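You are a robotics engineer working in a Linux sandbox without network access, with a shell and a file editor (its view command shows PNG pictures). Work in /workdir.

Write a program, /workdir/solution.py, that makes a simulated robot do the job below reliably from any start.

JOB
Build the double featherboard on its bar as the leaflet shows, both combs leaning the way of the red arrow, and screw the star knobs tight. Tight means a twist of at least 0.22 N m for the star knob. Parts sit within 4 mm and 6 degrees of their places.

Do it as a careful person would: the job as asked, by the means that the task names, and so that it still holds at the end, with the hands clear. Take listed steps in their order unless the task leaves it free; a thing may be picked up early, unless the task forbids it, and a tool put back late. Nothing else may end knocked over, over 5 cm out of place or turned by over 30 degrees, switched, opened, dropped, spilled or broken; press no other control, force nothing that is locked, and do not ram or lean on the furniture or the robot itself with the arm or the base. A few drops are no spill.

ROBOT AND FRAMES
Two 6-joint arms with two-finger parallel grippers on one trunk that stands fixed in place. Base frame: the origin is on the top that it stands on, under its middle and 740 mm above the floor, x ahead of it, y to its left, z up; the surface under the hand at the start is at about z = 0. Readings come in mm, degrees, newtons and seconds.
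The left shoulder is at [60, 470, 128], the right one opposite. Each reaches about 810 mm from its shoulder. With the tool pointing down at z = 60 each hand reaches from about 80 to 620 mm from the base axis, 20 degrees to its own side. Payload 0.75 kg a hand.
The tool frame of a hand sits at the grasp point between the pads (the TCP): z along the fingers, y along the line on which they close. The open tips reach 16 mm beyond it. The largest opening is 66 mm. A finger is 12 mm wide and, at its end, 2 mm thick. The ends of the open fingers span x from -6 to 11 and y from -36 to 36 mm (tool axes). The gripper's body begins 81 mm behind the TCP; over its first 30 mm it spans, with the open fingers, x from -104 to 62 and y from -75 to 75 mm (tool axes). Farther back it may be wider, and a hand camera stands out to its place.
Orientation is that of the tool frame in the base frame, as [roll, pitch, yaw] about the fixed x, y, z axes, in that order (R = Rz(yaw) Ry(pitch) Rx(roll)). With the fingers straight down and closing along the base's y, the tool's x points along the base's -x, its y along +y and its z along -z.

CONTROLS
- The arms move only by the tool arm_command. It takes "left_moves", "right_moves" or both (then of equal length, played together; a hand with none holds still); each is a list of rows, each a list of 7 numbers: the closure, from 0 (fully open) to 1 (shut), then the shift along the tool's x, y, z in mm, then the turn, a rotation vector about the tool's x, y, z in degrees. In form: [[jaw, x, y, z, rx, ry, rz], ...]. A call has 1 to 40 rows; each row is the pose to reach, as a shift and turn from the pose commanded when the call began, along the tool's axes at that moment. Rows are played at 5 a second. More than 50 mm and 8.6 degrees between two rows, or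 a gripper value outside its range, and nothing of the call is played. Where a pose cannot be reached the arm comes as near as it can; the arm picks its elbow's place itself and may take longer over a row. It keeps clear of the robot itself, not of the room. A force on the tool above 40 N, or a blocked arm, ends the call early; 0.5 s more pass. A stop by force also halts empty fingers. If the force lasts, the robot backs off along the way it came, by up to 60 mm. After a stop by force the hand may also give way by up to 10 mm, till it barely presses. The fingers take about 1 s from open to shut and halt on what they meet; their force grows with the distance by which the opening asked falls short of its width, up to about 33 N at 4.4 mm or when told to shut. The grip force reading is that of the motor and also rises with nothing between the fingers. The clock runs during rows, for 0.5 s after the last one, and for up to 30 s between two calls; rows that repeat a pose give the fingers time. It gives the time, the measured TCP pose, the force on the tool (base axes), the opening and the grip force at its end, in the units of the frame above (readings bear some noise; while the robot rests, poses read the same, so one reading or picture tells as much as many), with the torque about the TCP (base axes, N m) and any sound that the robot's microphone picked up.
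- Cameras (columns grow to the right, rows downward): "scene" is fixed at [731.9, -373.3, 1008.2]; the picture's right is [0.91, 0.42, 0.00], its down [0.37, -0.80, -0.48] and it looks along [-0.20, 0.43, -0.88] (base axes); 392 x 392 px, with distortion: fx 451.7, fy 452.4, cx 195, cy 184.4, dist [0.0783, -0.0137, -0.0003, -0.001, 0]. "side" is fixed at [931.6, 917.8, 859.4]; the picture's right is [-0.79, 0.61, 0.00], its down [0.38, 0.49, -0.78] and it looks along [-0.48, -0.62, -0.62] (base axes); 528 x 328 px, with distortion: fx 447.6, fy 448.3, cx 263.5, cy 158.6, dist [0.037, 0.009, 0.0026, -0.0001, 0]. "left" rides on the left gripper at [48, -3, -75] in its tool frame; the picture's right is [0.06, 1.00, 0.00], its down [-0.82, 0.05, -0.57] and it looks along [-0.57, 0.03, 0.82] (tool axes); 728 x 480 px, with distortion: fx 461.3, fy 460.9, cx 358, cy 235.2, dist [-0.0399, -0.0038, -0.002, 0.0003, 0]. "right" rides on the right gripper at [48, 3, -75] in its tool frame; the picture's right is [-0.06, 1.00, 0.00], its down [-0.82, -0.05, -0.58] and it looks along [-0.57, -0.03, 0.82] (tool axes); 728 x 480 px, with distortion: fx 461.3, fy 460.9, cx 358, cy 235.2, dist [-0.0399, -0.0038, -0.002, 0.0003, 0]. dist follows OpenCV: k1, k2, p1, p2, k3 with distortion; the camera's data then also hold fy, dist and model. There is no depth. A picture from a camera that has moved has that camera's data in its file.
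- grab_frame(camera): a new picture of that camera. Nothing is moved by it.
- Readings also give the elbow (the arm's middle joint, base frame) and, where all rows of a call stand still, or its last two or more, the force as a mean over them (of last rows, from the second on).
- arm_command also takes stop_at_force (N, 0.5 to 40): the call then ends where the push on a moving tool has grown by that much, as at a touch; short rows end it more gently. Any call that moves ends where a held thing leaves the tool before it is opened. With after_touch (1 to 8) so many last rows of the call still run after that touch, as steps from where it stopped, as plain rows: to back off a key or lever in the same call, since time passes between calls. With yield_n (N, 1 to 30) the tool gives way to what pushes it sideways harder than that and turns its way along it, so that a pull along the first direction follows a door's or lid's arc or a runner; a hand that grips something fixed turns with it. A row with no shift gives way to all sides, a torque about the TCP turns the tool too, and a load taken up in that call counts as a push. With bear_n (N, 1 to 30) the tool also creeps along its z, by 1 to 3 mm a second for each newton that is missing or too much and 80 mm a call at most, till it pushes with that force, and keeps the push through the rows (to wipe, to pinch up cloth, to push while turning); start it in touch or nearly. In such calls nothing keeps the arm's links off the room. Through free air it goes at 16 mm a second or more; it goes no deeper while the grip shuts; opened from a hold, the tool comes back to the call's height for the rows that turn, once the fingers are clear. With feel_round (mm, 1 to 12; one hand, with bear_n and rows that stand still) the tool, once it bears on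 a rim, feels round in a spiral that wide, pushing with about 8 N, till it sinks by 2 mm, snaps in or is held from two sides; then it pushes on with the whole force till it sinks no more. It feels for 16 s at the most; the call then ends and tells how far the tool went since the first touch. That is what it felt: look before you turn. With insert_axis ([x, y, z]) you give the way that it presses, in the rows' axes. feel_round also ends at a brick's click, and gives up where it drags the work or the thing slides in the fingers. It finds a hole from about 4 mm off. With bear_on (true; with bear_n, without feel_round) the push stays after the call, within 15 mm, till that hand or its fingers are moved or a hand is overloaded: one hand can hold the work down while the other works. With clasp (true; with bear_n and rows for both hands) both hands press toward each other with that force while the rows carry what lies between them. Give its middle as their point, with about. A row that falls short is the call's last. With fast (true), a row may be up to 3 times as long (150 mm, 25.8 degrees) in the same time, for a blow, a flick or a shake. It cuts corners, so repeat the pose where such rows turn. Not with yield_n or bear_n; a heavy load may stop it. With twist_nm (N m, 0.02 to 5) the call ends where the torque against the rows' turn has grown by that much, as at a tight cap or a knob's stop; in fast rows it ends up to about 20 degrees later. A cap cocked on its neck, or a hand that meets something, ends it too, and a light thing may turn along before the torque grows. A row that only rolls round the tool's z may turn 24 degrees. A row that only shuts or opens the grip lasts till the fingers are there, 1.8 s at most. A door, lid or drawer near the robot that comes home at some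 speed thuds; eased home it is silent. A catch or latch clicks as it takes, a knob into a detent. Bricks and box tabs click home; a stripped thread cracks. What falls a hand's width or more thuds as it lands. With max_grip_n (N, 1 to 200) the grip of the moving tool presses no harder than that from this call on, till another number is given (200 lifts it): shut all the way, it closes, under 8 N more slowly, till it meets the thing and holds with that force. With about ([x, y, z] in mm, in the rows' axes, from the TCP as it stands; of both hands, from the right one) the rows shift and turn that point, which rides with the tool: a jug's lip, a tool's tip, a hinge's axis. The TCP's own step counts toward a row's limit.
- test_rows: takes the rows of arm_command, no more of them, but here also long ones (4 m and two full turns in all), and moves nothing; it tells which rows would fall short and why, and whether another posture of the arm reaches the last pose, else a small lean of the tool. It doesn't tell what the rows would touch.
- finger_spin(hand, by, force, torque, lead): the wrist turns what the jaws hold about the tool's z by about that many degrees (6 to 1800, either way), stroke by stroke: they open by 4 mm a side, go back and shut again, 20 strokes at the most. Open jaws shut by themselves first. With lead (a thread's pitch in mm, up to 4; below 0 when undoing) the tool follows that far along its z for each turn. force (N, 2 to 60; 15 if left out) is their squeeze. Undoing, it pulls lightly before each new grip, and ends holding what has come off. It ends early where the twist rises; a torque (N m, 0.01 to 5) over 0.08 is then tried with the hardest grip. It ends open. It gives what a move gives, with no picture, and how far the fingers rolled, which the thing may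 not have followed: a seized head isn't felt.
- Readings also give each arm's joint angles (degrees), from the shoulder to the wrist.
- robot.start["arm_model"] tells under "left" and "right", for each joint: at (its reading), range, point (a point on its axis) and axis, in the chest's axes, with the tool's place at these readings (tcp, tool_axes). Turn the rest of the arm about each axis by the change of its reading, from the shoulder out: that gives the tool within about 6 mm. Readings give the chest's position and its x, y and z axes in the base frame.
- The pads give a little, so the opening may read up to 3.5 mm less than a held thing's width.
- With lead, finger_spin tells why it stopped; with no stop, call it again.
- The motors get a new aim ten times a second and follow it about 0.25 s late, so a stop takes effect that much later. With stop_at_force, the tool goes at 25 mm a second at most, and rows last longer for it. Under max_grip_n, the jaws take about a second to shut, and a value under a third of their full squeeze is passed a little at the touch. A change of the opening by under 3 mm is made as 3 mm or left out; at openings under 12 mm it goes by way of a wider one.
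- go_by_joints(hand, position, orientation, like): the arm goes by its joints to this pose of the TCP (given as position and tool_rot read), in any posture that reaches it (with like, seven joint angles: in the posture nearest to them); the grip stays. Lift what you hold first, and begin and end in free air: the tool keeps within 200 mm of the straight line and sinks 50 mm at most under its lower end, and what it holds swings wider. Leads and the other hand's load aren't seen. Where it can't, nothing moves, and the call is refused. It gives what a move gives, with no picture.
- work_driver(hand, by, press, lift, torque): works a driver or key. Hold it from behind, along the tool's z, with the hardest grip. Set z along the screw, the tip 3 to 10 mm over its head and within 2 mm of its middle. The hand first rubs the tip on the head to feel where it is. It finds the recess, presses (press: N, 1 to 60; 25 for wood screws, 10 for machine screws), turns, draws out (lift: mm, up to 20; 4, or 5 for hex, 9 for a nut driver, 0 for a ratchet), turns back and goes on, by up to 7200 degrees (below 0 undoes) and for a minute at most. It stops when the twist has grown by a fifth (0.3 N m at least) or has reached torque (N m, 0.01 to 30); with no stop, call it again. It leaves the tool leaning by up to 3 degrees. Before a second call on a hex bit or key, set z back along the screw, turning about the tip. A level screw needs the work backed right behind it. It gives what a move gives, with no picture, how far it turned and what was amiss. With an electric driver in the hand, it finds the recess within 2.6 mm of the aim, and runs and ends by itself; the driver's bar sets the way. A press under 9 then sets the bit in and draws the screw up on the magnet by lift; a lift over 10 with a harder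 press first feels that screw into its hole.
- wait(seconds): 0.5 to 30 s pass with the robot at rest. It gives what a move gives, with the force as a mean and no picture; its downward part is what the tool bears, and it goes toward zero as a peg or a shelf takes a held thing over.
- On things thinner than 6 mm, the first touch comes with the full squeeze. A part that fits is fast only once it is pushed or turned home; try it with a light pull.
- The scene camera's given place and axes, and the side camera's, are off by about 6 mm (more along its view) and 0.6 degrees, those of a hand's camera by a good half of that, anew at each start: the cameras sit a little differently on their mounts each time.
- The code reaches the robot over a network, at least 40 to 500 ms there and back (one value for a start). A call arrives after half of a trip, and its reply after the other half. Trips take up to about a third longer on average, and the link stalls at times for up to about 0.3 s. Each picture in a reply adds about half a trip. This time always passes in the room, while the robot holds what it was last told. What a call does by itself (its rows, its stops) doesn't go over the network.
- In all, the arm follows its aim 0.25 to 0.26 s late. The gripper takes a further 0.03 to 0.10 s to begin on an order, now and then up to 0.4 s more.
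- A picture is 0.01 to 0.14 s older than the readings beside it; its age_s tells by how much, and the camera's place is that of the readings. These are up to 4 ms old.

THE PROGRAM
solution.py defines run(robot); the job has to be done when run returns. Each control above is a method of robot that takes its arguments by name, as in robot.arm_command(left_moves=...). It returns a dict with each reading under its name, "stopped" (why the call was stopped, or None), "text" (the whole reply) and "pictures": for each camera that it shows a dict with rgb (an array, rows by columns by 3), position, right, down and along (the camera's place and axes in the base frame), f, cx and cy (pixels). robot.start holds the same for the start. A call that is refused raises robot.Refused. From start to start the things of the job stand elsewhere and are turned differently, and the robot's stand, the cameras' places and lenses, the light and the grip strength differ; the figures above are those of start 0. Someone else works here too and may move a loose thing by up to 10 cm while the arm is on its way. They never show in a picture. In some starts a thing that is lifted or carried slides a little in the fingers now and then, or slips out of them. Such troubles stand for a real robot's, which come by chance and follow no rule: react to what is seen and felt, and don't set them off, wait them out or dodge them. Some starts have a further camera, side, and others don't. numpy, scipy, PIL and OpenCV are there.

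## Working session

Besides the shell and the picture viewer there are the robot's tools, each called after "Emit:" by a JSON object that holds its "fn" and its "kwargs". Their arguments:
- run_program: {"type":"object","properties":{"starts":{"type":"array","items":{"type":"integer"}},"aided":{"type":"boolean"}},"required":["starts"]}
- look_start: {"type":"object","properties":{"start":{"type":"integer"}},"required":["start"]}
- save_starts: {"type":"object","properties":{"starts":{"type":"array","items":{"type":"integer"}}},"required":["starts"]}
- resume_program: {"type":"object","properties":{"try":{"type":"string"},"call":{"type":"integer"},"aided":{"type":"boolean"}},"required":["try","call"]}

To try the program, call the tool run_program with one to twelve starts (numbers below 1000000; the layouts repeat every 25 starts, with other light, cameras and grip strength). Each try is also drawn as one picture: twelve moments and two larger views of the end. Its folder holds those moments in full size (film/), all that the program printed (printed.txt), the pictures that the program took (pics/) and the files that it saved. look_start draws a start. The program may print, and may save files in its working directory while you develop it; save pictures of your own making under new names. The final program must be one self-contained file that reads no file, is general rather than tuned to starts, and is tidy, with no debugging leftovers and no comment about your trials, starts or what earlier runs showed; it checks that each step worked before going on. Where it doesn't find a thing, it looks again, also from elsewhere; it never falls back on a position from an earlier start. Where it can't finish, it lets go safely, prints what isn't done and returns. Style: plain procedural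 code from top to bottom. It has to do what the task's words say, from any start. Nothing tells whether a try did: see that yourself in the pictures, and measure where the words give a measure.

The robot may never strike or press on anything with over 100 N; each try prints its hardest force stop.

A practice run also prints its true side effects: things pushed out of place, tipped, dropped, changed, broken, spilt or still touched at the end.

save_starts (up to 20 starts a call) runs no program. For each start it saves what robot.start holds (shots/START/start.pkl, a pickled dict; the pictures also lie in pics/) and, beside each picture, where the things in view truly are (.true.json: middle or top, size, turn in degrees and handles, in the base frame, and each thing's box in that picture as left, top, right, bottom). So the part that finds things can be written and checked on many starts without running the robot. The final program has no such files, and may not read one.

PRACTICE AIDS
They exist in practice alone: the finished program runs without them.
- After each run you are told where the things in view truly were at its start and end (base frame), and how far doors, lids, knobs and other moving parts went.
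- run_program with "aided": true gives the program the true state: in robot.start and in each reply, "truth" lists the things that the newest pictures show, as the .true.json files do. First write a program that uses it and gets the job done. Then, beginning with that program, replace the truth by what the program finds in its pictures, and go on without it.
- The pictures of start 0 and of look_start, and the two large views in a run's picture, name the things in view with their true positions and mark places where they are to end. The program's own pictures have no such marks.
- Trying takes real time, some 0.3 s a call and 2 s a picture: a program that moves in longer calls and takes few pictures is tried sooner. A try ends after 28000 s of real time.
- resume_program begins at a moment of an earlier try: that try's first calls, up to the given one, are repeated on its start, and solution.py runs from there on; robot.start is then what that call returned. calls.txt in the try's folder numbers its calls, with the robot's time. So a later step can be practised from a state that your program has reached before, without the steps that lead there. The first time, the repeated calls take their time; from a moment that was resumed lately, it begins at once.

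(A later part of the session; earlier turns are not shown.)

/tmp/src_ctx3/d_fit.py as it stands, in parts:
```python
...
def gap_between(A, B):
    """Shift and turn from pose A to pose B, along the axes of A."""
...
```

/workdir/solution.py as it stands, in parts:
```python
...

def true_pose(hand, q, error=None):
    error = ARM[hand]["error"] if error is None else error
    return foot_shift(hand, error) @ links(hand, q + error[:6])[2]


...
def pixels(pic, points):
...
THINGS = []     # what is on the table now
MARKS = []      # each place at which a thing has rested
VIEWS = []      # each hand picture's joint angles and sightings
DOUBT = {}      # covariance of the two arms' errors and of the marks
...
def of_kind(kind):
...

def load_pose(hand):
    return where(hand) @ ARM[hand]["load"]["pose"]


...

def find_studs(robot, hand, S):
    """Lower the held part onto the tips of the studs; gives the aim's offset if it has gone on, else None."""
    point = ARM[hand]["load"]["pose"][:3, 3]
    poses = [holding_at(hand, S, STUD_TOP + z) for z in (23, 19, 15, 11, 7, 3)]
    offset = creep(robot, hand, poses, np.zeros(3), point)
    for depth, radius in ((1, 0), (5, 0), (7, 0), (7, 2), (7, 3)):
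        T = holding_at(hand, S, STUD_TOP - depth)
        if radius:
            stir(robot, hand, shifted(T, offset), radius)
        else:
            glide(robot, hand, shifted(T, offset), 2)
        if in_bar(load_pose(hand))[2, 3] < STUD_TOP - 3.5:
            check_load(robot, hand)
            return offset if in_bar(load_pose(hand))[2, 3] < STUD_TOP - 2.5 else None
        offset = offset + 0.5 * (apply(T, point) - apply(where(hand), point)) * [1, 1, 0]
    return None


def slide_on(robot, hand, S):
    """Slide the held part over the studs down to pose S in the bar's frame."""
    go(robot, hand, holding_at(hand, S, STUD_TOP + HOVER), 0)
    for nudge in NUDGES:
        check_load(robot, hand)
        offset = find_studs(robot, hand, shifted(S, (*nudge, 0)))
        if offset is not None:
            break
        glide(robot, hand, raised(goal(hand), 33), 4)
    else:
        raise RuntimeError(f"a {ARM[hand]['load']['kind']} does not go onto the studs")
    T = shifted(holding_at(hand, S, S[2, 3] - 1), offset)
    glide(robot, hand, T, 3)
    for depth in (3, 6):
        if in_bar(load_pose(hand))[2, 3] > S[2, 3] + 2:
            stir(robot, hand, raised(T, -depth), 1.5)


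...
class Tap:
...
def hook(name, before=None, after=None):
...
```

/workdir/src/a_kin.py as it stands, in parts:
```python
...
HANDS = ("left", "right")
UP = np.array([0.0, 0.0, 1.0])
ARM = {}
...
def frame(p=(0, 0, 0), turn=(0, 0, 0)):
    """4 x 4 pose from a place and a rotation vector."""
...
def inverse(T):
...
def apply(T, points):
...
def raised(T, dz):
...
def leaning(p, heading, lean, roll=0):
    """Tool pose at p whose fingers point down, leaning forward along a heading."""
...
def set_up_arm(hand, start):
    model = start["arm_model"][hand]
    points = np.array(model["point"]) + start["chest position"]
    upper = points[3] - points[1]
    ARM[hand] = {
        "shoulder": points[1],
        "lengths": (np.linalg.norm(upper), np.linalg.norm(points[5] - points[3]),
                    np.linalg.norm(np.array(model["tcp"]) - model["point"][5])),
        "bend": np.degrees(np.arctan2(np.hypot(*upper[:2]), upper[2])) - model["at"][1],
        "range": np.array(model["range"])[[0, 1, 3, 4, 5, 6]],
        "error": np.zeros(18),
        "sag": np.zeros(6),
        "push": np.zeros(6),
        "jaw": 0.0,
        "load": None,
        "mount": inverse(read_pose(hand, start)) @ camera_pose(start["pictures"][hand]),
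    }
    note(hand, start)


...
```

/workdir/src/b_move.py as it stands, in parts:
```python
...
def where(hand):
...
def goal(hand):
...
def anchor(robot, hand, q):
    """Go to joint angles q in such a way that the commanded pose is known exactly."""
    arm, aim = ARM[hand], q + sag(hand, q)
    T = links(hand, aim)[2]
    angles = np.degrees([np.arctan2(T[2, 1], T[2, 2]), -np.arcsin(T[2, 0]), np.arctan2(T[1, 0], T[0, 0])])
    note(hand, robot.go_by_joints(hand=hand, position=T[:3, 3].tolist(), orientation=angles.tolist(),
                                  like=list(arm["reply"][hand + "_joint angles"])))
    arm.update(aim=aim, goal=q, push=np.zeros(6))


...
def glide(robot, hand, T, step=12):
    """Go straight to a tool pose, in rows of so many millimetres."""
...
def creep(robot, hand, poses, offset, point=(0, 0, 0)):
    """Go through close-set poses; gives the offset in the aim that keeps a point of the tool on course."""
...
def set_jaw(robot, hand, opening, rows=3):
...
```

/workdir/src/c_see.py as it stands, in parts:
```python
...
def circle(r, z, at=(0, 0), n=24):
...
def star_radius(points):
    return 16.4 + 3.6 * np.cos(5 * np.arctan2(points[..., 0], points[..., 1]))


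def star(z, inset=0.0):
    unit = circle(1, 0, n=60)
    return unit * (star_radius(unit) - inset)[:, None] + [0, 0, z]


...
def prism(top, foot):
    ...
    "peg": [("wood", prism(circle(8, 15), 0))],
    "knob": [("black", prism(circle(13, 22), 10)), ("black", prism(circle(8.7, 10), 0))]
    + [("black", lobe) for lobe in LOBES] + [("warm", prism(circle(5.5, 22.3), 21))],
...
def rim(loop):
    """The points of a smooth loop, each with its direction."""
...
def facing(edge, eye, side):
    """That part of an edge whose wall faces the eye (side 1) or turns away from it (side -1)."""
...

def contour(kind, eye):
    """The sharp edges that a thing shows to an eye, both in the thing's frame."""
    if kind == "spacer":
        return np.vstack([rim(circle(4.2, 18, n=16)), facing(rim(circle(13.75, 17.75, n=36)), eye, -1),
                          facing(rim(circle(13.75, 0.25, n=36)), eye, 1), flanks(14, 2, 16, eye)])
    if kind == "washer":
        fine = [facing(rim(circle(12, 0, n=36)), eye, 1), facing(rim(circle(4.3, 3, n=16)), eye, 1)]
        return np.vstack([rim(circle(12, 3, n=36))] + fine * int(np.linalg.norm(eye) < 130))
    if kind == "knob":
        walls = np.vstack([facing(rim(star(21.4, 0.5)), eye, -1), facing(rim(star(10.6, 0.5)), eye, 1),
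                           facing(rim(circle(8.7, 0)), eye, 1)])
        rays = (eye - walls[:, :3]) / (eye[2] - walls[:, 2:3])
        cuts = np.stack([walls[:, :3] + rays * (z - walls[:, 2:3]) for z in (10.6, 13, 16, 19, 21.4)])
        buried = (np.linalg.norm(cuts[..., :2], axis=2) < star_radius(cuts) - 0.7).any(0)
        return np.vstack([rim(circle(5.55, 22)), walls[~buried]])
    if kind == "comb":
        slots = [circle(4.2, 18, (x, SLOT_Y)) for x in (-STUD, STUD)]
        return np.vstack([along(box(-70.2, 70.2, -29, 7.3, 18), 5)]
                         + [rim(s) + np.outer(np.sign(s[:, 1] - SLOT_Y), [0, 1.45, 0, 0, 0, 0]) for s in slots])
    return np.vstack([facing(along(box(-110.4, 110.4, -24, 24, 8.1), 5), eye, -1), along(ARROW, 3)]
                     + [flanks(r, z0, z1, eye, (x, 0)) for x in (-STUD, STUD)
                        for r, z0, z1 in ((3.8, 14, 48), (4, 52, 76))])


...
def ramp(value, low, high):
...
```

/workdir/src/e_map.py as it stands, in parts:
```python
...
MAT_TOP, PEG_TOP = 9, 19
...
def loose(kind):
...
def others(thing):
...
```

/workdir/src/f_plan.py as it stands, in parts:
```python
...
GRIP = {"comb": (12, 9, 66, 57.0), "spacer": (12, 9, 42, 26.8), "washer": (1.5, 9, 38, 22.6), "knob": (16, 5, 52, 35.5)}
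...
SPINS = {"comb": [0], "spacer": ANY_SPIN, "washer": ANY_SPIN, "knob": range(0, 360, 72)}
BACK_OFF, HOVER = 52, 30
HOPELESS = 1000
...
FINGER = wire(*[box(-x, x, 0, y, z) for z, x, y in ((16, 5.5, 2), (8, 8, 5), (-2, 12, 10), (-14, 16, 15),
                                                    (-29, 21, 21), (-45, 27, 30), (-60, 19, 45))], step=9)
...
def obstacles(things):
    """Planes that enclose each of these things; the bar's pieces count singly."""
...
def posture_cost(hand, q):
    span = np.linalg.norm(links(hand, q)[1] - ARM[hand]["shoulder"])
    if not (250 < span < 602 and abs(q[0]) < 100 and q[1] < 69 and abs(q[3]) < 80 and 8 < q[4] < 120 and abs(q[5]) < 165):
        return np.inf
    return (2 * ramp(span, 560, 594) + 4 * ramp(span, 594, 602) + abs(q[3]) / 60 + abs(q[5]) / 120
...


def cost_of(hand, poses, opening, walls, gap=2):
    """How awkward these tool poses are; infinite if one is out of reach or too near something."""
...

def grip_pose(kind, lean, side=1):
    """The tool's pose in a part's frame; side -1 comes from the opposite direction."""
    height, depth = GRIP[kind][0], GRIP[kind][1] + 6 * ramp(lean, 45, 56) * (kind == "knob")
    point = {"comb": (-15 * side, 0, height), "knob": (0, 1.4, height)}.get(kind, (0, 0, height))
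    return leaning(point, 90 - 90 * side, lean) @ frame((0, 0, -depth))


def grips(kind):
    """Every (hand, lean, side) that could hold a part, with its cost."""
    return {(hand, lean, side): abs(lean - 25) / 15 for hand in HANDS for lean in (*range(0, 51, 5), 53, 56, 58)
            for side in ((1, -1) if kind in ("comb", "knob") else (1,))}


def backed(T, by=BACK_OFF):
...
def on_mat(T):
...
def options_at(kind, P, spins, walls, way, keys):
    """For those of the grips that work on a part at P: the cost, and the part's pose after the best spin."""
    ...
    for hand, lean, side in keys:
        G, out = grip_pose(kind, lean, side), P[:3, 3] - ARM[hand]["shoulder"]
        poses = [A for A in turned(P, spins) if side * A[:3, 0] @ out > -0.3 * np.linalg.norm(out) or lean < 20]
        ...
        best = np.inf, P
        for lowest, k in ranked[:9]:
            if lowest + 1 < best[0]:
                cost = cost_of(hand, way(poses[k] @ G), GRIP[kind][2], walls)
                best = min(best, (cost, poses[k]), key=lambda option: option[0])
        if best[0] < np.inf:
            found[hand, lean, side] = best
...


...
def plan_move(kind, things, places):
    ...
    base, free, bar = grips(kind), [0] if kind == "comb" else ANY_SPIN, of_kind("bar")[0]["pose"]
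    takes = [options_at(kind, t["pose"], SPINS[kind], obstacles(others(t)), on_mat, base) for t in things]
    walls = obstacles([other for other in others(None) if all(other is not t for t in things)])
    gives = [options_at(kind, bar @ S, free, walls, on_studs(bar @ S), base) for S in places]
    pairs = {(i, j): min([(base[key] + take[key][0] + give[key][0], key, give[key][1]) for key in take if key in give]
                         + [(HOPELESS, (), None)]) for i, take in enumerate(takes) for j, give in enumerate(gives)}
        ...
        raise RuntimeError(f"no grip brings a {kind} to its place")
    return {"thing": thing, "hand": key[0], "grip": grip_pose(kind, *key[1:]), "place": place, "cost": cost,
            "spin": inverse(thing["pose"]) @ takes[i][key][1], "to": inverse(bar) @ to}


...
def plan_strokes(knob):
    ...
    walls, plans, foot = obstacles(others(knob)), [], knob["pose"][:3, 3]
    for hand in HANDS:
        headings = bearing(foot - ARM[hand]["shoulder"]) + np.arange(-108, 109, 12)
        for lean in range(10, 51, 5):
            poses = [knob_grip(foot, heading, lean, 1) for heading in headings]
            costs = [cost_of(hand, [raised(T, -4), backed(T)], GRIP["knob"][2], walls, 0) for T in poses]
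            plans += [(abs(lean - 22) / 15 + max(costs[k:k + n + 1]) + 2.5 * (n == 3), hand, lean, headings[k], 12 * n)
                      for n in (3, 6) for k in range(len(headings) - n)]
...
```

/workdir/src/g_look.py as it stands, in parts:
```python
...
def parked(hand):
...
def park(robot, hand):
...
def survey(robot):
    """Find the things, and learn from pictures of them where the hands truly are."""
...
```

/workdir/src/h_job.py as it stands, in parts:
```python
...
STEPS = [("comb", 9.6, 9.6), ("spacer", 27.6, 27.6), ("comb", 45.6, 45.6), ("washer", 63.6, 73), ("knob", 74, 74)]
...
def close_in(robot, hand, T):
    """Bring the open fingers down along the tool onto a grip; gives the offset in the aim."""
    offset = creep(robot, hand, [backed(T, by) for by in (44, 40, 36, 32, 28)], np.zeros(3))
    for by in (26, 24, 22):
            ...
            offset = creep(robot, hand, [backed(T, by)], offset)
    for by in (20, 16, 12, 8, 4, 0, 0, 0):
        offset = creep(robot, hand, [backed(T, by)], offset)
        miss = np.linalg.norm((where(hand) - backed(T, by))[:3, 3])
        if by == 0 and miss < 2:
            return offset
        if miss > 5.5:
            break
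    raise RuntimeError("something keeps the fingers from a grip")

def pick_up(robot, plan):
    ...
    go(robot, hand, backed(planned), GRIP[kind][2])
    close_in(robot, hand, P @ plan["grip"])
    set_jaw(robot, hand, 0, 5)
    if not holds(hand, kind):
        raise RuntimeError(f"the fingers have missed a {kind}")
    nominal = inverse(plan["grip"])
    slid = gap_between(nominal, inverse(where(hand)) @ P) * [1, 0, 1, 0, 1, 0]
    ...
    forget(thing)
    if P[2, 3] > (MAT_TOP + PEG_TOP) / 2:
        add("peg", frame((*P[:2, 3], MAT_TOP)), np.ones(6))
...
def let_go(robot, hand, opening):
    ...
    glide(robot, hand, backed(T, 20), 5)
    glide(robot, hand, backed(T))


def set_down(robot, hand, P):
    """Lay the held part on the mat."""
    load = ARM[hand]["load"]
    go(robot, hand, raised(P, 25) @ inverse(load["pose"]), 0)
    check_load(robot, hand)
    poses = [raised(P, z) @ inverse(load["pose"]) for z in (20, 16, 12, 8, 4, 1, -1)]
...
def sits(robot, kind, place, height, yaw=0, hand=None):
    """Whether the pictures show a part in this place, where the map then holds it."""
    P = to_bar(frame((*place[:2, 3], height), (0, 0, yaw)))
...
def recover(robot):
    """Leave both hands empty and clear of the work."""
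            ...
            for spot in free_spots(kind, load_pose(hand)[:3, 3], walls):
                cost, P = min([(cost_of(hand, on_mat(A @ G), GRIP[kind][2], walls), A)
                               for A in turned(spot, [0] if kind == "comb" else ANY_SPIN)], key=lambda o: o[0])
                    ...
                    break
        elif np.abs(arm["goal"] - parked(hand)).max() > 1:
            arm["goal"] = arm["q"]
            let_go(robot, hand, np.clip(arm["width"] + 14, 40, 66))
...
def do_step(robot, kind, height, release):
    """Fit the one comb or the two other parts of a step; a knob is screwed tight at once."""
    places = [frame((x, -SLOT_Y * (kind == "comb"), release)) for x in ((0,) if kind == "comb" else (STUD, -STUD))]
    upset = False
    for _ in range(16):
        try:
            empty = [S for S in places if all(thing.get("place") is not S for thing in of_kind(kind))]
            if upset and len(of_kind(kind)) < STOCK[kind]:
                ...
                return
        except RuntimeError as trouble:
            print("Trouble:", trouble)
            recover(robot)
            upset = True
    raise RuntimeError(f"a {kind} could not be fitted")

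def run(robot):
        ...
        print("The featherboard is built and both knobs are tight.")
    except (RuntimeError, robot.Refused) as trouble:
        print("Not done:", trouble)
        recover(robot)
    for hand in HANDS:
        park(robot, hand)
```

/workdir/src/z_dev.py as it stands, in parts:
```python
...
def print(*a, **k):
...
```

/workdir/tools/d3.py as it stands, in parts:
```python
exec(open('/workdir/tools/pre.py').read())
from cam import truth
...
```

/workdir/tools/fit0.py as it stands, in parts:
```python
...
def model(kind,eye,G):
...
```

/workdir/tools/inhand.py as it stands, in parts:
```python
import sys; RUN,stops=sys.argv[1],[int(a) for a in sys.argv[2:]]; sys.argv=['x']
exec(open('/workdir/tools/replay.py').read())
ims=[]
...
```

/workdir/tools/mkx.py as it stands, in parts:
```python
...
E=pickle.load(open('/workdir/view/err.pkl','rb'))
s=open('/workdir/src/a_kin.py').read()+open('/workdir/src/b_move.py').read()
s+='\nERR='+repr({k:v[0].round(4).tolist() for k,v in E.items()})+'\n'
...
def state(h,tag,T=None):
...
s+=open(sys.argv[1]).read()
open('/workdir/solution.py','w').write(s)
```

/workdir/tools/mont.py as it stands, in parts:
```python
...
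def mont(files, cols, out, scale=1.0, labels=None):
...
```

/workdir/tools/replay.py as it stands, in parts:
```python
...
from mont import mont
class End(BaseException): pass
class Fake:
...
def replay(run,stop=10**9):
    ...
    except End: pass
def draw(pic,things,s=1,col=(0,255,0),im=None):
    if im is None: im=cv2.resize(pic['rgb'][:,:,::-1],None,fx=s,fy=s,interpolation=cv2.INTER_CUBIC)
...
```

```bash
cd /workdir && cp -r src /tmp/src_ctx4 && python - <<'E'
import re
def sub(f,a,b):
    s=open('src/'+f).read(); assert s.count(a)==1,(f,a,s.count(a)); open('src/'+f,'w').write(s.replace(a,b))
sub('c_see.py','return 16.4 + 3.6 * np.cos','return 17.2 + 2.8 * np.cos')
sub('c_see.py','''def star(z, inset=0.0):
    unit = circle(1, 0, n=60)
    return unit * (star_radius(unit) - inset)[:, None] + [0, 0, z]
''','''def star(z):
    unit = circle(1, 0, n=60)
    return unit * star_radius(unit)[:, None] + [0, 0, z]
''')
sub('c_see.py','''def contour(kind, eye):''','''def star_outline(eye, rounding=2.4):
    """Where the rounded edges of a knob's star turn away from the eye."""
    edge = np.vstack([facing(rim(star(16.05)), eye, side) for side in (-1, 1)])
    out, ray = np.cross(edge[:, 3:], UP), eye - edge[:, :3]
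    normal = (ray[:, 2:] * out - np.sum(ray * out, 1)[:, None] * UP) * np.sign(eye[2] - 16.05)
    normal /= np.linalg.norm(normal, axis=1)[:, None]
    edge[:, :3] += rounding * (normal - out) + (5.95 - rounding) * np.sign(normal[:, 2:]) * UP
    return edge


def contour(kind, eye):''')
sub('c_see.py','''        walls = np.vstack([facing(rim(star(21.4, 0.5)), eye, -1), facing(rim(star(10.6, 0.5)), eye, 1),
                           facing(rim(circle(8.7, 0)), eye, 1)])
''','''        walls = np.vstack([star_outline(eye), facing(rim(circle(8.95, 0)), eye, 1)])
''')
sub('c_see.py','for z in (10.6, 13, 16, 19, 21.4)])','for z in (11, 13, 16, 19, 21)])')
sub('c_see.py','np.vstack([rim(circle(5.55, 22)), walls[~buried]])','np.vstack([rim(circle(5.5, 22.4)), walls[~buried]])')
sub('c_see.py','"knob": [("black", prism(circle(13, 22), 10)), ("black", prism(circle(8.7, 10), 0))]','"knob": [("black", prism(circle(14, 22), 10)), ("black", prism(circle(9, 10), 0))]')

# planner
sub('f_plan.py','q[1] < 69 and','q[1] < 69.6 and')
sub('f_plan.py','''def grip_pose(kind, lean, side=1):
    """The tool's pose in a part's frame; side -1 comes from the opposite direction."""
    height, depth = GRIP[kind][0], GRIP[kind][1] + 6 * ramp(lean, 45, 56) * (kind == "knob")
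''','''def lies_flat(kind, P):
    """Whether this is a washer with no peg under it, which only the very tips of the fingers can pinch."""
    return kind == "washer" and abs(P[2, 3] - PEG_TOP) > 2.5


def grip_pose(kind, lean, side=1, flat=False):
    """The tool's pose in a part's frame; side -1 comes from the opposite direction."""
    if flat:
        return leaning((np.interp(lean, (0, 20, 55), (-5.5, -1.5, 1)), 0, PINCH), 0, lean) @ frame((-5.5, 0, -16))
    stretch = ramp(lean, 45, 56) * (kind == "knob")
    height, depth = GRIP[kind][0] + 1.5 * stretch, GRIP[kind][1] + 6 * stretch
''')
sub('f_plan.py','BACK_OFF, HOVER = 52, 30','BACK_OFF, HOVER, PINCH = 52, 30, 3')
sub('f_plan.py','53, 56, 58)','53, 56, 58, 60)')
sub('f_plan.py','''        G, out = grip_pose(kind, lean, side), P[:3, 3] - ARM[hand]["shoulder"]''','''        G, out = grip_pose(kind, lean, side, way is on_mat and lies_flat(kind, P)), P[:3, 3] - ARM[hand]["shoulder"]''')
sub('f_plan.py','''        for lowest, k in ranked[:9]:
            if lowest + 1 < best[0]:
                cost = cost_of(hand, way(poses[k] @ G), GRIP[kind][2], walls)
                best = min(best, (cost, poses[k]), key=lambda option: option[0])
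''','''        for lowest, k in ranked:
            if lowest + 1 < best[0]:
                cost = cost_of(hand, way(poses[k] @ G), GRIP[kind][2], walls)
                if cost < best[0] and cost_of(hand, [poses[k] @ G], GRIP[kind][3], walls, 0) < np.inf:
                    best = cost, poses[k]
''')
sub('f_plan.py','''    takes = [options_at(kind, t["pose"], SPINS[kind], obstacles(others(t)), on_mat, base) for t in things]
''','''    takes = [options_at(kind, t["pose"], SPINS[kind], obstacles(others(t)), on_mat, base) for t in things]
    if kind == "knob" and not any(takes):
        takes = [options_at(kind, t["pose"], range(0, 360, 9), obstacles(others(t)), on_mat, base) for t in things]
''')
sub('f_plan.py','''    return {"thing": thing, "hand": key[0], "grip": grip_pose(kind, *key[1:]), "place": place, "cost": cost,
            "spin": inverse(thing["pose"]) @ takes[i][key][1], "to": inverse(bar) @ to}''','''    return {"thing": thing, "hand": key[0], "grip": grip_pose(kind, *key[1:], lies_flat(kind, thing["pose"])),
            "place": place, "cost": cost, "spin": inverse(thing["pose"]) @ takes[i][key][1], "to": inverse(bar) @ to}''')

# job
sub('h_job.py','''    for by in (20, 16, 12, 8, 4, 0, 0, 0):
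        offset = creep(robot, hand, [backed(T, by)], offset)
        miss = np.linalg.norm((where(hand) - backed(T, by))[:3, 3])
        if by == 0 and miss < 2:
            return offset
        if miss > 5.5:
            break
''','''    for by, allowed in ((20, 0), (16, 0), (12, 0), (8, 0), (4, 0), (0, 2), (0, 2), (0, 2.5), (0, 3), (0, 3.5)):
        offset = creep(robot, hand, [backed(T, by)], offset)
        miss = gap_between(backed(T, by), where(hand))[:3]
        if np.linalg.norm(miss) < allowed:
            return offset
        if miss[2] < -5 or np.linalg.norm(miss) > 9:
            break
''')
sub('h_job.py','''    close_in(robot, hand, P @ plan["grip"])
    set_jaw(robot, hand, 0, 5)
''','''    close_in(robot, hand, P @ plan["grip"])
    if lies_flat(kind, P):
        glide(robot, hand, raised(goal(hand), -PINCH - 3), 2)
    set_jaw(robot, hand, 0, 5)
''')
sub('h_job.py','''    if P[2, 3] > (MAT_TOP + PEG_TOP) / 2:''','''    if kind == "washer" and not lies_flat(kind, P):''')
sub('h_job.py','''def set_down(robot, hand, P):
    """Lay the held part on the mat."""
    load = ARM[hand]["load"]
''','''def set_down(robot, hand, P):
    """Lay the held part on the mat, or as near to it as the fingertips allow."""
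    load = ARM[hand]["load"]
    P = raised(P, max(0, -apply(inverse(load["pose"]), FINGER)[:, 2].min()))
''')
sub('h_job.py','''                cost, P = min([(cost_of(hand, on_mat(A @ G), GRIP[kind][2], walls), A)''','''                cost, P = min([(cost_of(hand, on_mat(raised(A, 10) @ G), GRIP[kind][2], walls), A)''')
sub('h_job.py','''    upset = False
    for _ in range(16):
        try:
            empty =''','''    upset, troubles = False, []
    for _ in range(24):
        try:
            if upset:
                recover(robot)
            empty =''')
sub('h_job.py','''        except RuntimeError as trouble:
            print("Trouble:", trouble)
            recover(robot)
            upset = True
''','''        except (RuntimeError, robot.Refused) as trouble:
            print("Trouble:", trouble)
            upset, troubles = True, troubles + [str(trouble)]
            if troubles.count(troubles[-1]) > 5:
                break
            for thing in loose(kind):
                thing.pop("view", None)
''')
sub('h_job.py','''    for hand in HANDS:
        set_up_arm(hand, robot.start)
        anchor(robot, hand, parked(hand))
    try:
        survey(robot)''','''    for hand in HANDS:
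        set_up_arm(hand, robot.start)
    try:
        for hand in HANDS:
            anchor(robot, hand, parked(hand))
        survey(robot)''')
sub('h_job.py','''        print("Not done:", trouble)
        recover(robot)
    for hand in HANDS:
        park(robot, hand)
''','''        print("Not done:", trouble)
    for _ in range(3):
        try:
            recover(robot)
            for hand in HANDS:
                park(robot, hand)
            return
        except (RuntimeError, robot.Refused) as trouble:
            print("Trouble in drawing the hands back:", trouble)
''')
sub('h_job.py','''        elif np.abs(arm["goal"] - parked(hand)).max() > 1:
            arm["goal"] = arm["q"]''','''        elif arm["engaged"]:
            arm["goal"] = arm["q"]''')
sub('h_job.py','''    offset = creep(robot, hand, [backed(T, by) for by in (44''','''    ARM[hand]["engaged"] = True
    offset = creep(robot, hand, [backed(T, by) for by in (44''')
sub('h_job.py','''    glide(robot, hand, backed(T))


def set_down''','''    glide(robot, hand, backed(T))
    ARM[hand]["engaged"] = False


def set_down''')
sub('a_kin.py','''        "sag": np.zeros(6),
''','')
sub('a_kin.py','''        "range": np.array(model["range"])[[0, 1, 3, 4, 5, 6]],
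''','')
sub('a_kin.py','''        "load": None,
''','''        "load": None,
        "engaged": False,
''')
sub('b_move.py','''    angles = np.degrees([np.arctan2''','''    arm.update(aim=arm["q"], goal=arm["q"], push=np.zeros(6))
    angles = np.degrees([np.arctan2''')
sub('b_move.py','''    arm.update(aim=aim, goal=q, push=np.zeros(6))''','''    arm.update(aim=aim, goal=q)''')
sub('a_kin.py','''        "push": np.zeros(6),
''','')
E
grep -n '"range"\|"sag"' src/[a-w]_*.py; cat tools/mk.sh; OMP_NUM_THREADS=1 python tools/d1.py 10 8 9 14 | sed 's/c:.*w:/w:/'
```

```text
#!/bin/sh
# mk.sh        -> development build (with logging);  mk.sh final -> the plain program
cd /workdir
cat src/[a-w]_*.py > solution.py
[ "$1" = final ] || cat src/z_dev.py >> solution.py
python -c "import ast;ast.parse(open('solution.py').read())" && wc -l solution.py
10 6s w:l25/2 r35/3  k:r50/5 [r40 0 72]r58/11 [l25 0 72]
 8 6s w:l25/2 r35/3  k:l53/7 [l20 0 72]r40/3 [r50 12 72]
 9 4s w:l25/2 r35/3  k:r56/8 [l20 0 72]l40/3 [r40 0 72]
14 5s w:l25/2 r35/3  k:r56/8 [l25 0 72]r35/2 [r40 0 72]
```

```bash
cd /workdir && python - <<'E'
def sub(f,a,b):
    s=open('src/'+f).read(); assert s.count(a)==1,(f,a,s.count(a)); open('src/'+f,'w').write(s.replace(a,b))
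sub('h_job.py','''if all(thing.get("place") is not S for thing in of_kind(kind))]''','''if not any(np.array_equal(thing.get("place"), S) for thing in of_kind(kind))]''')
E
cat > tools/state.py <<'E'
# state.py RUN N [python expression to run instead of the remaining steps]: dev build that goes on from call N of a run
import sys,glob,pickle,base64,zlib,os
RUN,N=sys.argv[1],int(sys.argv[2]); BODY=open(sys.argv[3]).read() if len(sys.argv)>3 else ''
d=glob.glob(f'/workdir/runs/{RUN}*')[0]; cache=f'/tmp/state_{RUN}_{N}.pkl'
if not os.path.exists(cache):
    REPLAY=True
    exec(open(d+'/solution.py').read())
    src=open('/workdir/tools/replay.py').read(); exec(src[src.index('class End'):src.index('PICS={}')])
    STEP=[0]
    hook('do_step',lambda robot,*s: STEP.__setitem__(0,STEPS.index(tuple(s))))
    f=Fake(RUN,N)
    try: _run(Tap(f))
    except End: pass
    assert f.k==N,f.k
    for h in HANDS: ARM[h]['reply']={k:v for k,v in ARM[h]['reply'].items() if k not in('pictures','truth')}; ARM[h].setdefault('engaged',False)
    pickle.dump((ARM,THINGS,MARKS,VIEWS,DOUBT,STEP[0],list(f.start['pictures'])),open(cache,'wb'))
blob=base64.b85encode(zlib.compress(open(cache,'rb').read()))
os.system('/workdir/tools/mk.sh')
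open('/workdir/solution.py','a').write(f'''
import base64, zlib
def _resumed(robot):
    a, t, m, v, d, step, cams = pickle.loads(zlib.decompress(base64.b85decode({blob!r})))
    ARM.update(a); THINGS[:] = t; MARKS[:] = m; VIEWS[:] = v; DOUBT.update(d); robot.start = dict(robot.start, pictures=dict.fromkeys(cams))
    try: go_on(robot, step)
    except (RuntimeError, robot.Refused) as e: print("Not done:", e)
def go_on(robot, step):
    for s in STEPS[step:]: do_step(robot, *s)
_run = _resumed
'''+BODY)
E
cat > /tmp/body.py <<'E'
def go_on(robot, step):
    do_step(robot, *STEPS[step])
E
OMP_NUM_THREADS=1 python tools/state.py 029_start2 549 /tmp/body.py; sed -n '545,551p' runs/029_start2/calls.txt | cut -c1-120; head -3 runs/029_start2/calls.txt | cut -c1-150
```

```text
1544 solution.py
Trouble: the right arm was stopped: stopped in row 4 (right hand): the held thing left the tool; the commanded pose is now the measured one
Trouble: the right arm was stopped: stopped in row 5 (right hand): the held thing left the tool; the commanded pose is now the measured one
Trouble: no grip brings a washer to its place
545 1036.5 s grab_frame
546 1045.2 s arm_command
547 1051.4 s arm_command
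548 1052.3 s arm_command
549 1052.4 s grab_frame
550 1054.1 s arm_command
551 1055.5 s arm_command
1 2.2 s go_by_joints
2 4.4 s go_by_joints
3 4.5 s grab_frame
```

Emit:
{"fn": "resume_program", "kwargs": {"try": "029_start2", "call": 549, "aided": true}}

```text
start 2: the program ran to its end; ended at 1158 s after 64 calls; force stops 0; side effects: none; picture: runs/030_start2/film.png
truly, at the start (base frame, mm): ash featherboard middle [448.0, -197.0, 18.0], turned -111.0 degrees; ash featherboard middle [361.0, 404.0, 18.0], turned 37.0 degrees; walnut spacer middle [545.0, -86.0, 18.0], turned 10.0 degrees; thick brass washer middle [530.0, -165.0, 21.0], turned 90.0 degrees; walnut spacer middle [481.0, 343.0, 18.0], turned -97.0 degrees; thick brass washer middle [530.0, 355.0, 21.0], turned 90.0 degrees; star knob middle [635.0, -9.0, 20.0], turned -15.0 degrees; star knob middle [590.0, 401.0, 20.0], turned -49.0 degrees; featherboard leaflet middle [174.0, 70.0, 133.0], turned 92.0 degrees; mitre slot bar middle [455.0, 95.0, 49.0], turned 90.0 degrees; featherboard kit board middle [500.0, 95.0, 12.0], turned 90.0 degrees
truly, at the end (base frame, mm): ash featherboard middle [449.0, 96.0, 64.0], turned 90.0 degrees; ash featherboard middle [449.0, 95.0, 28.0], turned 90.0 degrees; walnut spacer middle [455.0, 50.0, 46.0], turned 24.0 degrees; thick brass washer middle [455.0, 140.0, 74.0], turned 55.0 degrees; walnut spacer middle [456.0, 140.0, 46.0], turned -123.0 degrees; thick brass washer middle [455.0, 50.0, 74.0], turned 61.0 degrees; star knob middle [635.0, -9.0, 20.0], turned -15.0 degrees; star knob middle [590.0, 401.0, 20.0], turned -49.0 degrees; mitre slot bar middle [455.0, 95.0, 49.0], turned 90.0 degrees; featherboard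 kit board middle [500.0, 95.0, 12.0], turned 90.0 degrees; featherboard leaflet middle [174.0, 70.0, 133.0], turned 92.0 degrees
```

```bash
cd /workdir && cut -c1-230 runs/030_start2/log.txt; python tools/tape.py 030_start2 $(grep " load " runs/030_start2/log.txt | head -4 | sed 's/.*#\([0-9]*\) .*/\1/')
```

```text
   0.0 #0 PLAN washer right lean 56 cost 10.87 at [ 531.66 -145.18    9.06] to [45.  0. 73.] 
1064.2 #4    look r 
1064.2 #4   visit washer [ 531.66 -145.18    9.06]
1075.8 #8    look r kn f0.94 u3 | wa f0.99 u1
1075.8 #8   visited True [ 531.68 -145.37    9.05] truth [532.0, -145.0, 11.0] yaw 97.0 tilt 0 z [9.0, 12.0] [['load']]
1096.6 #21   close_in miss [-0.57  0.11  0.54] offset [-0.51  0.5  -1.72] [-2.7 -1.2  0.3]
1099.7 #23   shut 22.2 32.7 [-3.7 -2.6  4.4]
1102.4 #26    look r 
1102.4 #26   load [ 0.62  0.13 -1.28  0.67 -0.15  0.  ] ['f0.98'] 1 f0.98 w 22.2 in bar [-240.08  -78.17   19.11] tilt [-0.51  0.07] truth [532.0, -144.0, 29.0] yaw 107.0 tilt 1 z [28.0, 31.0]
1118.9 #32    look r kn f0.91 u4
1118.9 #32   load [-0.89  0.07  0.07  0.02 -0.05  0.  ] ['f0.98'] 1 f0.98 w 22.2 in bar [ 45.1    0.81 117.  ] tilt [ 0.93 -0.42] truth [455.0, 141.0, 128.0] yaw 62.0 tilt 1 z [126.0, 129.0]
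1134.4 #43   studs None [-0.3 -1.1  7.5] [-0.6 -1.7  3. ] [-2.1 -2.4 -0.8] [-1.4 -2.4 -0.7] [-0.9 -2.5 -0.6] [ 2.5  2.3 -0.4] [ 1.8  3.4 -0.5] [-0.8  0.4  1.3]
1137.7 #46    look r kn f0.91 u4
1137.7 #46   load [-0.13  0.01  0.03 -0.01  0.13  0.  ] ['f0.96'] 1 f0.96 w 22.2 in bar [45.47  3.73 94.13] tilt [-0.45  0.54] truth [452.0, 142.0, 105.0] yaw 62.0 tilt 1 z [103.0, 107.0]
1150.9 #58    look r co* f0.99 u5 | kn f0.84 u11
1150.9 #58   load [ 0.23  0.04 -0.01  0.06 -0.03  0.  ] ['f0.91'] 1 f0.91 w 22.2 in bar [43.62 -0.11 72.21] tilt [ 0.65 -0.27] truth [456.0, 140.0, 83.0] yaw 61.0 tilt 0 z [81.0, 85.0]
1150.9 #58   studs [-1.12 -1.87 -3.97] [ 0.5  0.  13. ] [ 0.2 -0.4  6. ] [-0.6 -0.5  1.5] [-0.3 -1.4 -0.5] [ 0.9 -1.7 -0.5] [-1.6 -0.  -7.6] [ 0.6  1.4 -1.1]
1151.8 #59   down [-0.57  0.9  -0.89] [ 1.3  3.6 -0.7]
1157.6 #64    look r co* f0.94 u0 | kn f0.91 u4 | wa* f0.94 u0
1157.6 #64 FITTED washer [45.28  0.02 64.09] -45.1 truth [455.0, 140.0, 74.0] yaw 55.0 tilt 0 z [73.0, 76.0]
1157.6 #64 END cpu 1.69
```

View /workdir/view/m.png

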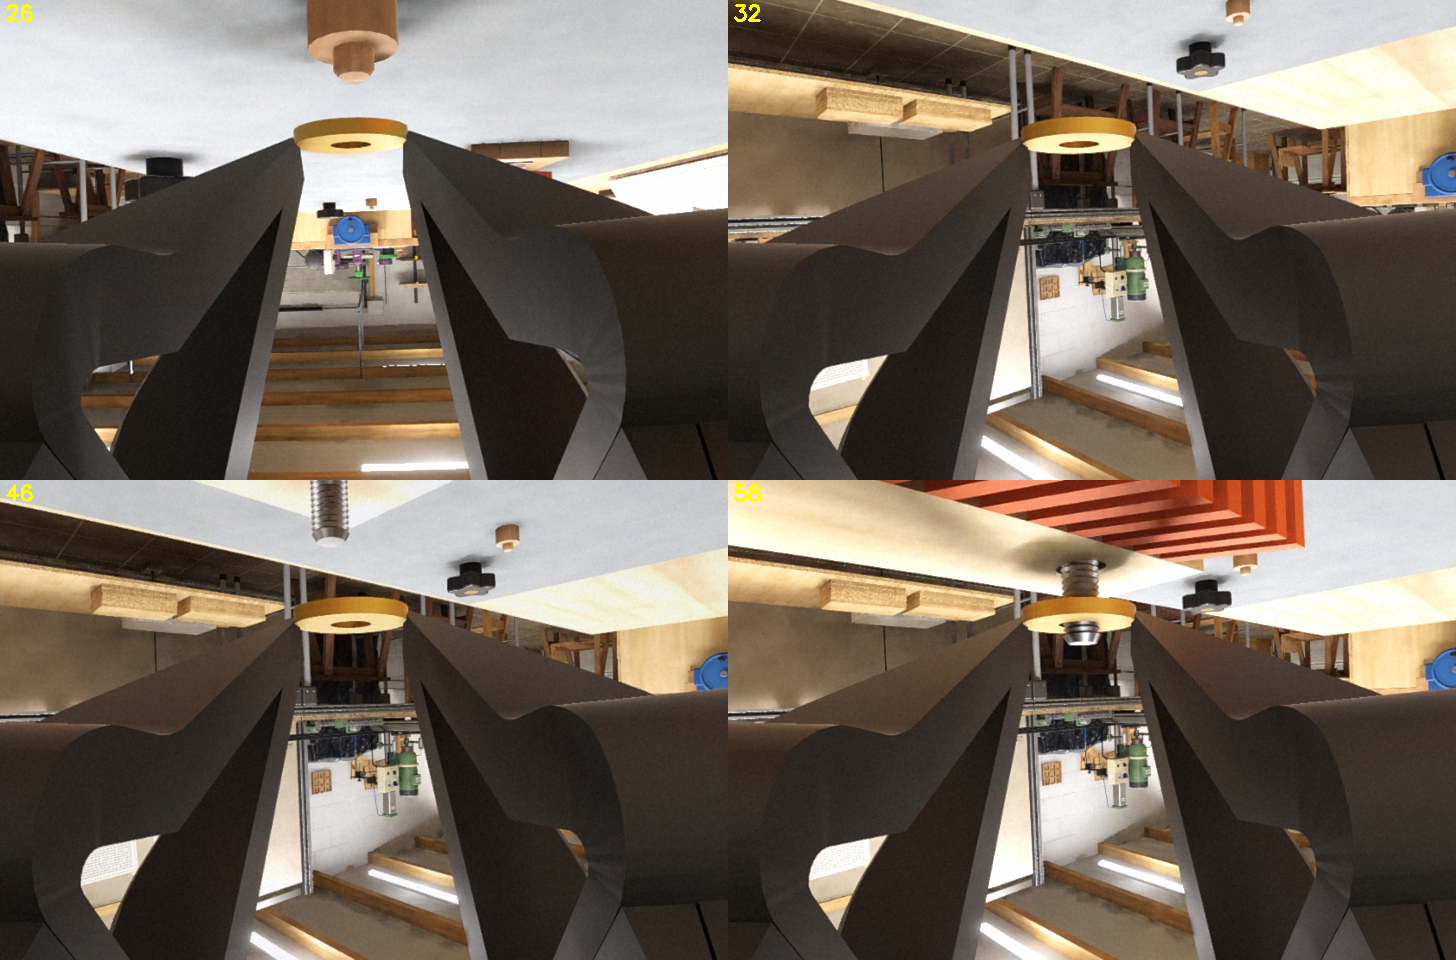

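```bash
cd /workdir && grep -E "PLAN|studs| load |  down|FITTED|ERR|  sd|look" runs/029_start2/log.txt | sed -n '/ERR left/,/PLAN comb right/p' | cut -c1-220 | grep -v "look . $"
```

```text
 179.8 #72 ERR left [ 0.81 -0.2   0.13 -2.45  0.79 -1.89  0.48  2.91 -0.3  -0.15  0.11  0.07  3.53 -2.26 -4.76 -0.29  0.01  0.02] 
     sd [0.36 0.23 0.16 0.04 0.14 0.27 3.29 2.79 1.51 0.12 0.18 0.29 0.48 0.46 0.95 0.09 0.15 0.21]
 179.8 #72 ERR right [ 0.01  0.15 -0.27 -0.17  1.21 -3.49  1.75 -0.76 -0.69 -0.05 -0.04  0.   -1.38  1.54 -1.52  0.07 -0.03 -0.09] 
     sd [0.36 0.27 0.22 0.06 0.16 0.26 3.2  2.61 1.8  0.17 0.17 0.29 0.45 0.47 1.04 0.09 0.16 0.21]
 179.8 #72 PLAN comb left lean 5 cost 4.48 at [357.82 403.82   9.16] to [0.  6.8 9.6] 
 209.0 #79    look l co f0.96 u2
 223.6 #94   load [ 1.51  0.83  0.07  1.06 -0.19 -0.2 ] ['f0.84'] 1 f0.84 w 57.1 in bar [310.12  95.65  24.92] tilt [0.76 0.27] truth [360.0, 403.0, 42.0] yaw 37.0 tilt 0 z [33.0, 51.0]
 237.3 #99    look l co f0.96 u6 | wa f0.81 u2
 237.3 #99   load [ 0.46 -0.06 -1.08 -0.09 -2.24  0.15] ['f0.87'] 1 f0.87 w 57.1 in bar [  1.23   7.19 108.93] tilt [2.46 0.02] truth [448.0, 95.0, 126.0] yaw 90.0 tilt 2 z [114.0, 138.0]
 253.2 #112    look l co f0.95 u2 | sp f0.97 u4 | wa f0.46 c+ f0.47 X
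 253.2 #112   load [ 0.16 -0.08 -0.35 -0.01 -0.74  0.04] ['f0.89'] 1 f0.89 w 57.1 in bar [ 1.89  7.98 69.57] tilt [ 1.   -0.01] truth [447.0, 96.0, 87.0] yaw 90.0 tilt 1 z [77.0, 97.0]
 253.2 #112   studs [-1.36  1.53  0.38] [-0.6  0.6  8.4] [-1.1  0.1  5.7] [-0.8  0.4  0.6] [-0.8 -0.8  0.3] [-0.9 -0.7  0.2] [-0.9  0.5  0. ] [  1.7   0.9 -10. ] [ 3.9 -3.6 -0.2]
 261.5 #114   down [ 0.57 -0.11  0.52] [ 2.3 -1.   0.8]
 266.6 #119    look l co* c+ f0.97 u1 | co f0.95 u3 | ba f0.88 u1 | sp f0.97 u3 | wa f0.53 c+ f0.53 X
 266.6 #119 FITTED comb [-0.94  6.43  9.67] 0.14 truth [448.0, 95.0, 28.0] yaw 90.0 tilt 0 z [19.0, 37.0]
 266.6 #119 PLAN spacer left lean 25 cost 2.03 at [477.82 344.86   8.95] to [45.   0.  27.6] 
 280.4 #125    look l sp f0.91 u4 | wa f0.96 u1
 296.3 #142   load [ 0.34 -0.56 -0.43 -0.13  0.33 -0.  ] ['f0.84'] 1 f0.84 w 26.7 in bar [247.79 -24.17  24.29] tilt [0.09 0.87] truth [479.0, 342.0, 42.0] yaw -97.0 tilt 0 z [33.0, 52.0]
 303.4 #146    look l co* f0.99 u2 | ba f0.87 u41
 303.4 #146   load [ 0.09  0.02 -0.14  0.08 -0.13 -0.  ] ['f0.82'] 1 f0.82 w 26.7 in bar [ 46.19   3.32 112.69] tilt [-0.13 -0.48] truth [454.0, 139.0, 131.0] yaw -127.0 tilt 1 z [122.0, 141.0]
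 319.1 #157   studs None [ 0.3 -0.4  7.4] [ 0.3 -0.9  3.1] [-0.   0.6 -1. ] [-1.5 -0.9 -0.9] [-1.7 -1.7 -0.7] [-0.5 -0.8 -1. ] [-0.3 -0.5 -1. ] [ 2.6 -1.1  4.5]
 322.4 #160    look l co* f0.99 u1 | ba f0.91 u4 | kn f0.92 u2
 322.4 #160   load [-0.2  -0.    0.16 -0.02  0.78 -0.  ] ['f0.82'] 1 f0.82 w 26.5 in bar [ 46.4    4.28 100.78] tilt [0.54 0.88] truth [453.0, 139.0, 119.0] yaw -128.0 tilt 1 z [110.0, 129.0]
 337.5 #171   studs None [-1.8 -0.2  7.8] [-0.9  0.6  2.6] [ 0.2 -0.4 -0.4] [-0.2 -1.7 -0.8] [-0.5 -2.3 -0.9] [ 0.5 -0.8 -0.8] [ 0.3 -0.8 -0.8] [ 1.3 -0.8  5.4]
 340.8 #174    look l co* f0.99 u1 | ba f0.87 u10 | kn f0.88 u4
 340.8 #174   load [-0.1   0.01  0.02 -0.02  0.35 -0.  ] ['f0.83'] 1 f0.83 w 26.5 in bar [ 45.96   5.14 101.71] tilt [0.1  0.57] truth [452.0, 138.0, 120.0] yaw -128.0 tilt 1 z [111.0, 129.0]
 355.9 #185   studs None [ 0.3 -0.7  6.9] [ 0.4 -0.9  3.5] [ 1.5 -0.3 -0.5] [-0.5 -1.3 -0.9] [-1.  -1.9 -0.9] [-0.9 -1.5 -0.8] [-1.1  0.1 -0.6] [ 1.4 -0.6  4.2]
 359.2 #188    look l co* f0.99 u1 | ba f0.86 u13 | kn f0.92 u4
 359.2 #188   load [-0.11  0.05  0.12  0.21  0.05 -0.  ] ['f0.82'] 1 f0.82 w 26.5 in bar [ 46.6    5.27 102.72] tilt [ 0.56 -0.03] truth [453.0, 139.0, 121.0] yaw -128.0 tilt 0 z [112.0, 130.0]
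 374.8 #199   studs None [ 0.4 -0.   7.5] [ 0.6 -0.4  3.5] [ 0.1 -0.8 -0.8] [-0.3 -1.4 -0.8] [-1.  -2.7 -0.8] [-0.2 -0.9 -0.9] [-0.6 -0.5 -0.9] [ 1.7 -0.3  5.3]
 378.1 #202    look l co* f0.99 u1 | ba f0.87 u2 | kn f0.89 u4
 378.1 #202   load [-0.24 -0.03  0.02 -0.24  1.55 -0.  ] ['f0.84'] 1 f0.84 w 26.4 in bar [ 46.25   3.59 101.02] tilt [1.26 1.47] truth [454.0, 138.0, 119.0] yaw -127.0 tilt 2 z [110.0, 129.0]
 393.5 #213   studs None [-0.9 -0.1  7.3] [-0.5  0.4  3.1] [-0.6  0.5 -0.8] [-1.6 -1.5 -0.5] [-1.6 -2.  -0.4] [ 0.  -0.1 -0.7] [-0.1 -0.2 -0.7] [ 0.5 -1.2  5.1]
 396.8 #216    look l co* f0.99 u2 | ba f0.85 u7 | kn f0.93 u3
 396.8 #216   load [-0.23  0.01  0.    0.   -0.   -0.  ] ['f0.83'] 1 f0.83 w 26.3 in bar [ 48.89   4.3  101.99] tilt [0.21 0.35] truth [454.0, 141.0, 120.0] yaw -124.0 tilt 0 z [111.0, 129.0]
 412.1 #227   studs None [0.4 0.2 8. ] [ 0.2 -0.8  2.3] [ 0.5 -0.8 -0.6] [-0.2 -2.  -0.6] [-0.3 -3.3 -0.6] [ 0.1 -0.7 -0.6] [-0.4  0.3 -0.6] [ 2.1 -1.2  3.4]
 415.4 #230    look l co* f0.99 u0 | ba f0.92 u2 | kn f0.91 u5
 415.4 #230   load [ 0.   -0.04 -0.04 -0.18  0.09 -0.  ] ['f0.83'] 1 f0.83 w 26.3 in bar [ 43.24   6.06 101.39] tilt [0.14 0.75] truth [452.0, 135.0, 120.0] yaw -123.0 tilt 0 z [111.0, 129.0]
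 431.5 #243    look l co* f0.99 u3 | kn f0.86 u2
 431.5 #243   load [ 0.01 -0.02  0.01 -0.16 -0.11 -0.  ] ['f0.83'] 1 f0.83 w 26.3 in bar [47.65  5.11 70.39] tilt [0.   0.29] truth [453.0, 140.0, 89.0] yaw -123.0 tilt 0 z [80.0, 98.0]
 431.5 #243   studs [-2.56  3.3  -3.11] [ 0.7 -0.1  8. ] [ 0.5 -0.6  2.9] [-0.9 -0.5 -0.6] [-1.3 -2.1 -0.5] [-1.5 -2.9 -0.4] [ 0.1 -0.2 -0.5] [ 2.6  1.9 -9.6] [ 3.2 -2.3 -0.3]
 435.4 #244   down [ 2.09  1.96 -0.  ] [-0.7  0.8  1.2]
 440.5 #249    look l co* f0.98 u2 | kn f0.87 u1 | sp* f0.92 u6
 440.5 #249 FITTED spacer [46.19  1.36 26.89] -135.17 truth [456.0, 139.0, 46.0] yaw -123.0 tilt 0 z [37.0, 55.0]
 440.5 #249 PLAN spacer right lean 25 cost 4.0 at [543.88 -86.24   8.94] to [-45.    0.   27.6] 
 465.0 #255    look r kn f0.80 u8 | sp f0.88 u2
 480.4 #270    look r kn f0.78 u8
 480.4 #270   load [-0.1   0.12 -0.56 -0.25  0.29 -0.  ] ['f0.79', 'f0.26'] 35 f0.79 w 26.7 in bar [-176.92  -91.95   20.01] tilt [-0.6   0.48] truth [544.0, -85.0, 37.0] yaw 10.0 tilt 0 z [28.0, 46.0]
 487.4 #274    look r co* f0.94 u1
 487.4 #274   load [ 0.    0.03 -0.01 -0.09 -0.01 -0.  ] ['f0.79', 'f0.14'] 35 f0.80 w 26.7 in bar [-44.34   0.02 112.31] tilt [ 0.33 -0.48] truth [455.0, 49.0, 130.0] yaw 24.0 tilt 1 z [121.0, 140.0]
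 502.2 #285   studs None [-0.6 -0.4  5.2] [-0.4 -0.7  1. ] [-0.9 -0.7  0.7] [ 0.8 -1.2 -0.6] [ 0.5 -1.  -1.2] [-0.2  0.4 -0.4] [-0.8  0.7 -0.3] [ 0.4  0.3 -0.5]
 505.6 #288   load [ 0.04  0.01 -0.02  0.05 -0.02 -0.  ] ['f0.79', 'f0.22'] 35 f0.80 w 26.7 in bar [-45.74   1.87 109.4 ] tilt [0.33 0.03] truth [453.0, 48.0, 128.0] yaw 24.0 tilt 1 z [118.0, 137.0]
 520.5 #299   studs None [ 0.6 -0.6  6.5] [ 0.4 -0.3  1.3] [ 0.1 -0.4 -1.2] [-0.  -0.3 -1.2] [ 0.4  0.2 -2.4] [-1.4  0.6 -0.5] [-1.2  0.7 -0.4] [ 0.1  0.5 -0.1]
 523.9 #302   load [-0.04  0.01  0.02 -0.03  0.06 -0.  ] ['f0.79', 'f0.13'] 35 f0.79 w 26.7 in bar [-45.75   0.52 109.81] tilt [-0.02 -0.2 ] truth [455.0, 48.0, 128.0] yaw 24.0 tilt 1 z [119.0, 137.0]
 536.5 #314    look r co* f0.93 u14
 536.5 #314   load [-0.08 -0.09  0.11  0.26 -0.23 -0.  ] ['f0.78', 'f0.26'] 35 f0.79 w 26.7 in bar [-43.52   3.39  75.98] tilt [0.88 0.05] truth [452.0, 50.0, 94.0] yaw 23.0 tilt 1 z [85.0, 104.0]
 536.5 #314   studs [-1.64 -1.27  1.66] [ 0.3 -0.2  6.2] [ 0.6 -0.4  4.7] [0.4 0.7 0.1] [ 1.   0.3 -0.5] [ 1.   0.3 -0.5] [ 1.4  2.  -3.7] [2.8 3.8 0.5]
 543.9 #316   down [0.65 0.82 0.07] [4.1 4.2 1.8]
 548.9 #321    look r co* f0.98 u3 | sp* f0.90 u9
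 548.9 #321 FITTED spacer [-43.72   1.24  27.82] -29.92 truth [454.0, 49.0, 46.0] yaw 24.0 tilt 0 z [37.0, 55.0]
 548.9 #321 PLAN comb right lean 5 cost 11.44 at [ 447.99 -196.76    9.22] to [-169.49   -6.77    1.19] stop
```

```bash
cd /workdir && cat > /tmp/t7.py <<'E'
import sys,glob,pickle
def job(RUN):
    g={'REPLAY':True}; d=glob.glob(f'/workdir/runs/{RUN}*')[0]
    exec(open(d+'/solution.py').read(),g); src=open('/workdir/tools/replay.py').read(); g['glob']=glob
    exec(src[src.index('class End'):src.index('def draw')],g)
    out=[]; cur=[]; np=g['np']
    def before(robot,h,S):
        pic=g['PICS'][len(g['TAPE'])]; load=g['ARM'][h]['load']; tool=g['true_pose'](h,pic['view']['q'])
        keep={k:pic[k] for k in ('rgb','eye','f','fy','cx','cy','dist')}; keep['fingers']=pic['fingers'][:2]
        cur.append(dict(kind=load['kind'],pic=keep,T=tool@load['pose'],run=RUN,hand=h,call=len(g['TAPE']),bar=g['of_kind']('bar')[0]['pose'],S=S))
    def done(r,robot,h,S):
        for k,c in enumerate(cur): c['n']=k; c['final']=g['load_pose'](h); out.append(c)
        cur.clear()
    g['hook']('find_studs',before); g['hook']('slide_on',after=done); g['_print']=lambda *a,**k:0
    g['replay'](RUN)
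    return out
from multiprocessing import Pool
with Pool(2,maxtasksperchild=1) as p: R=p.map(job,sys.argv[1:],1)
R=sum(R,[]); pickle.dump(R,open('/tmp/hover.pkl','wb')); print(len(R))
E
cp /tmp/t7.py tools/hover.py; OMP_NUM_THREADS=1 python /tmp/t7.py 029_start2 029_start3 029_start5 029_start10 028_start1 027_start0
cat > /tmp/t8.py <<'E'
exec(open('/workdir/tools/pre.py').read())
R=[r for r in pickle.load(open('/tmp/hover.pkl','rb')) if r['n']==0 and r['kind']!='comb']; ims=[]
for r in R[:30]:
    pic=r['pic']; tip=apply(r['bar'],[45*np.sign(r['S'][0,3]),0,80]); c=pixels(pic,tip[None])[0]; s=3
    M=np.array([[s,0,120-s*c[0]],[0,s,150-s*c[1]]]); im=cv2.warpAffine(pic['rgb'][:,:,::-1].copy(),M,(240,240),flags=cv2.INTER_CUBIC)
    for x,y in pixels(pic,tip+circle(3,0,n=12))*s+M[:,2]: cv2.circle(im,(int(x),int(y)),1,(0,255,0),-1)
    cv2.putText(im,'%s %s %d'%(r['run'][9:],r['kind'][:2],c[1]),(3,235),0,.5,(255,0,255),1); ims.append(im)
mont(ims,6,'/workdir/view/m.png')
E
OMP_NUM_THREADS=1 python /tmp/t8.py
```

```text
Still running in the background as job /tmp/bash_jobs.1000/e6d896fa47c4 (pid 5278).
```

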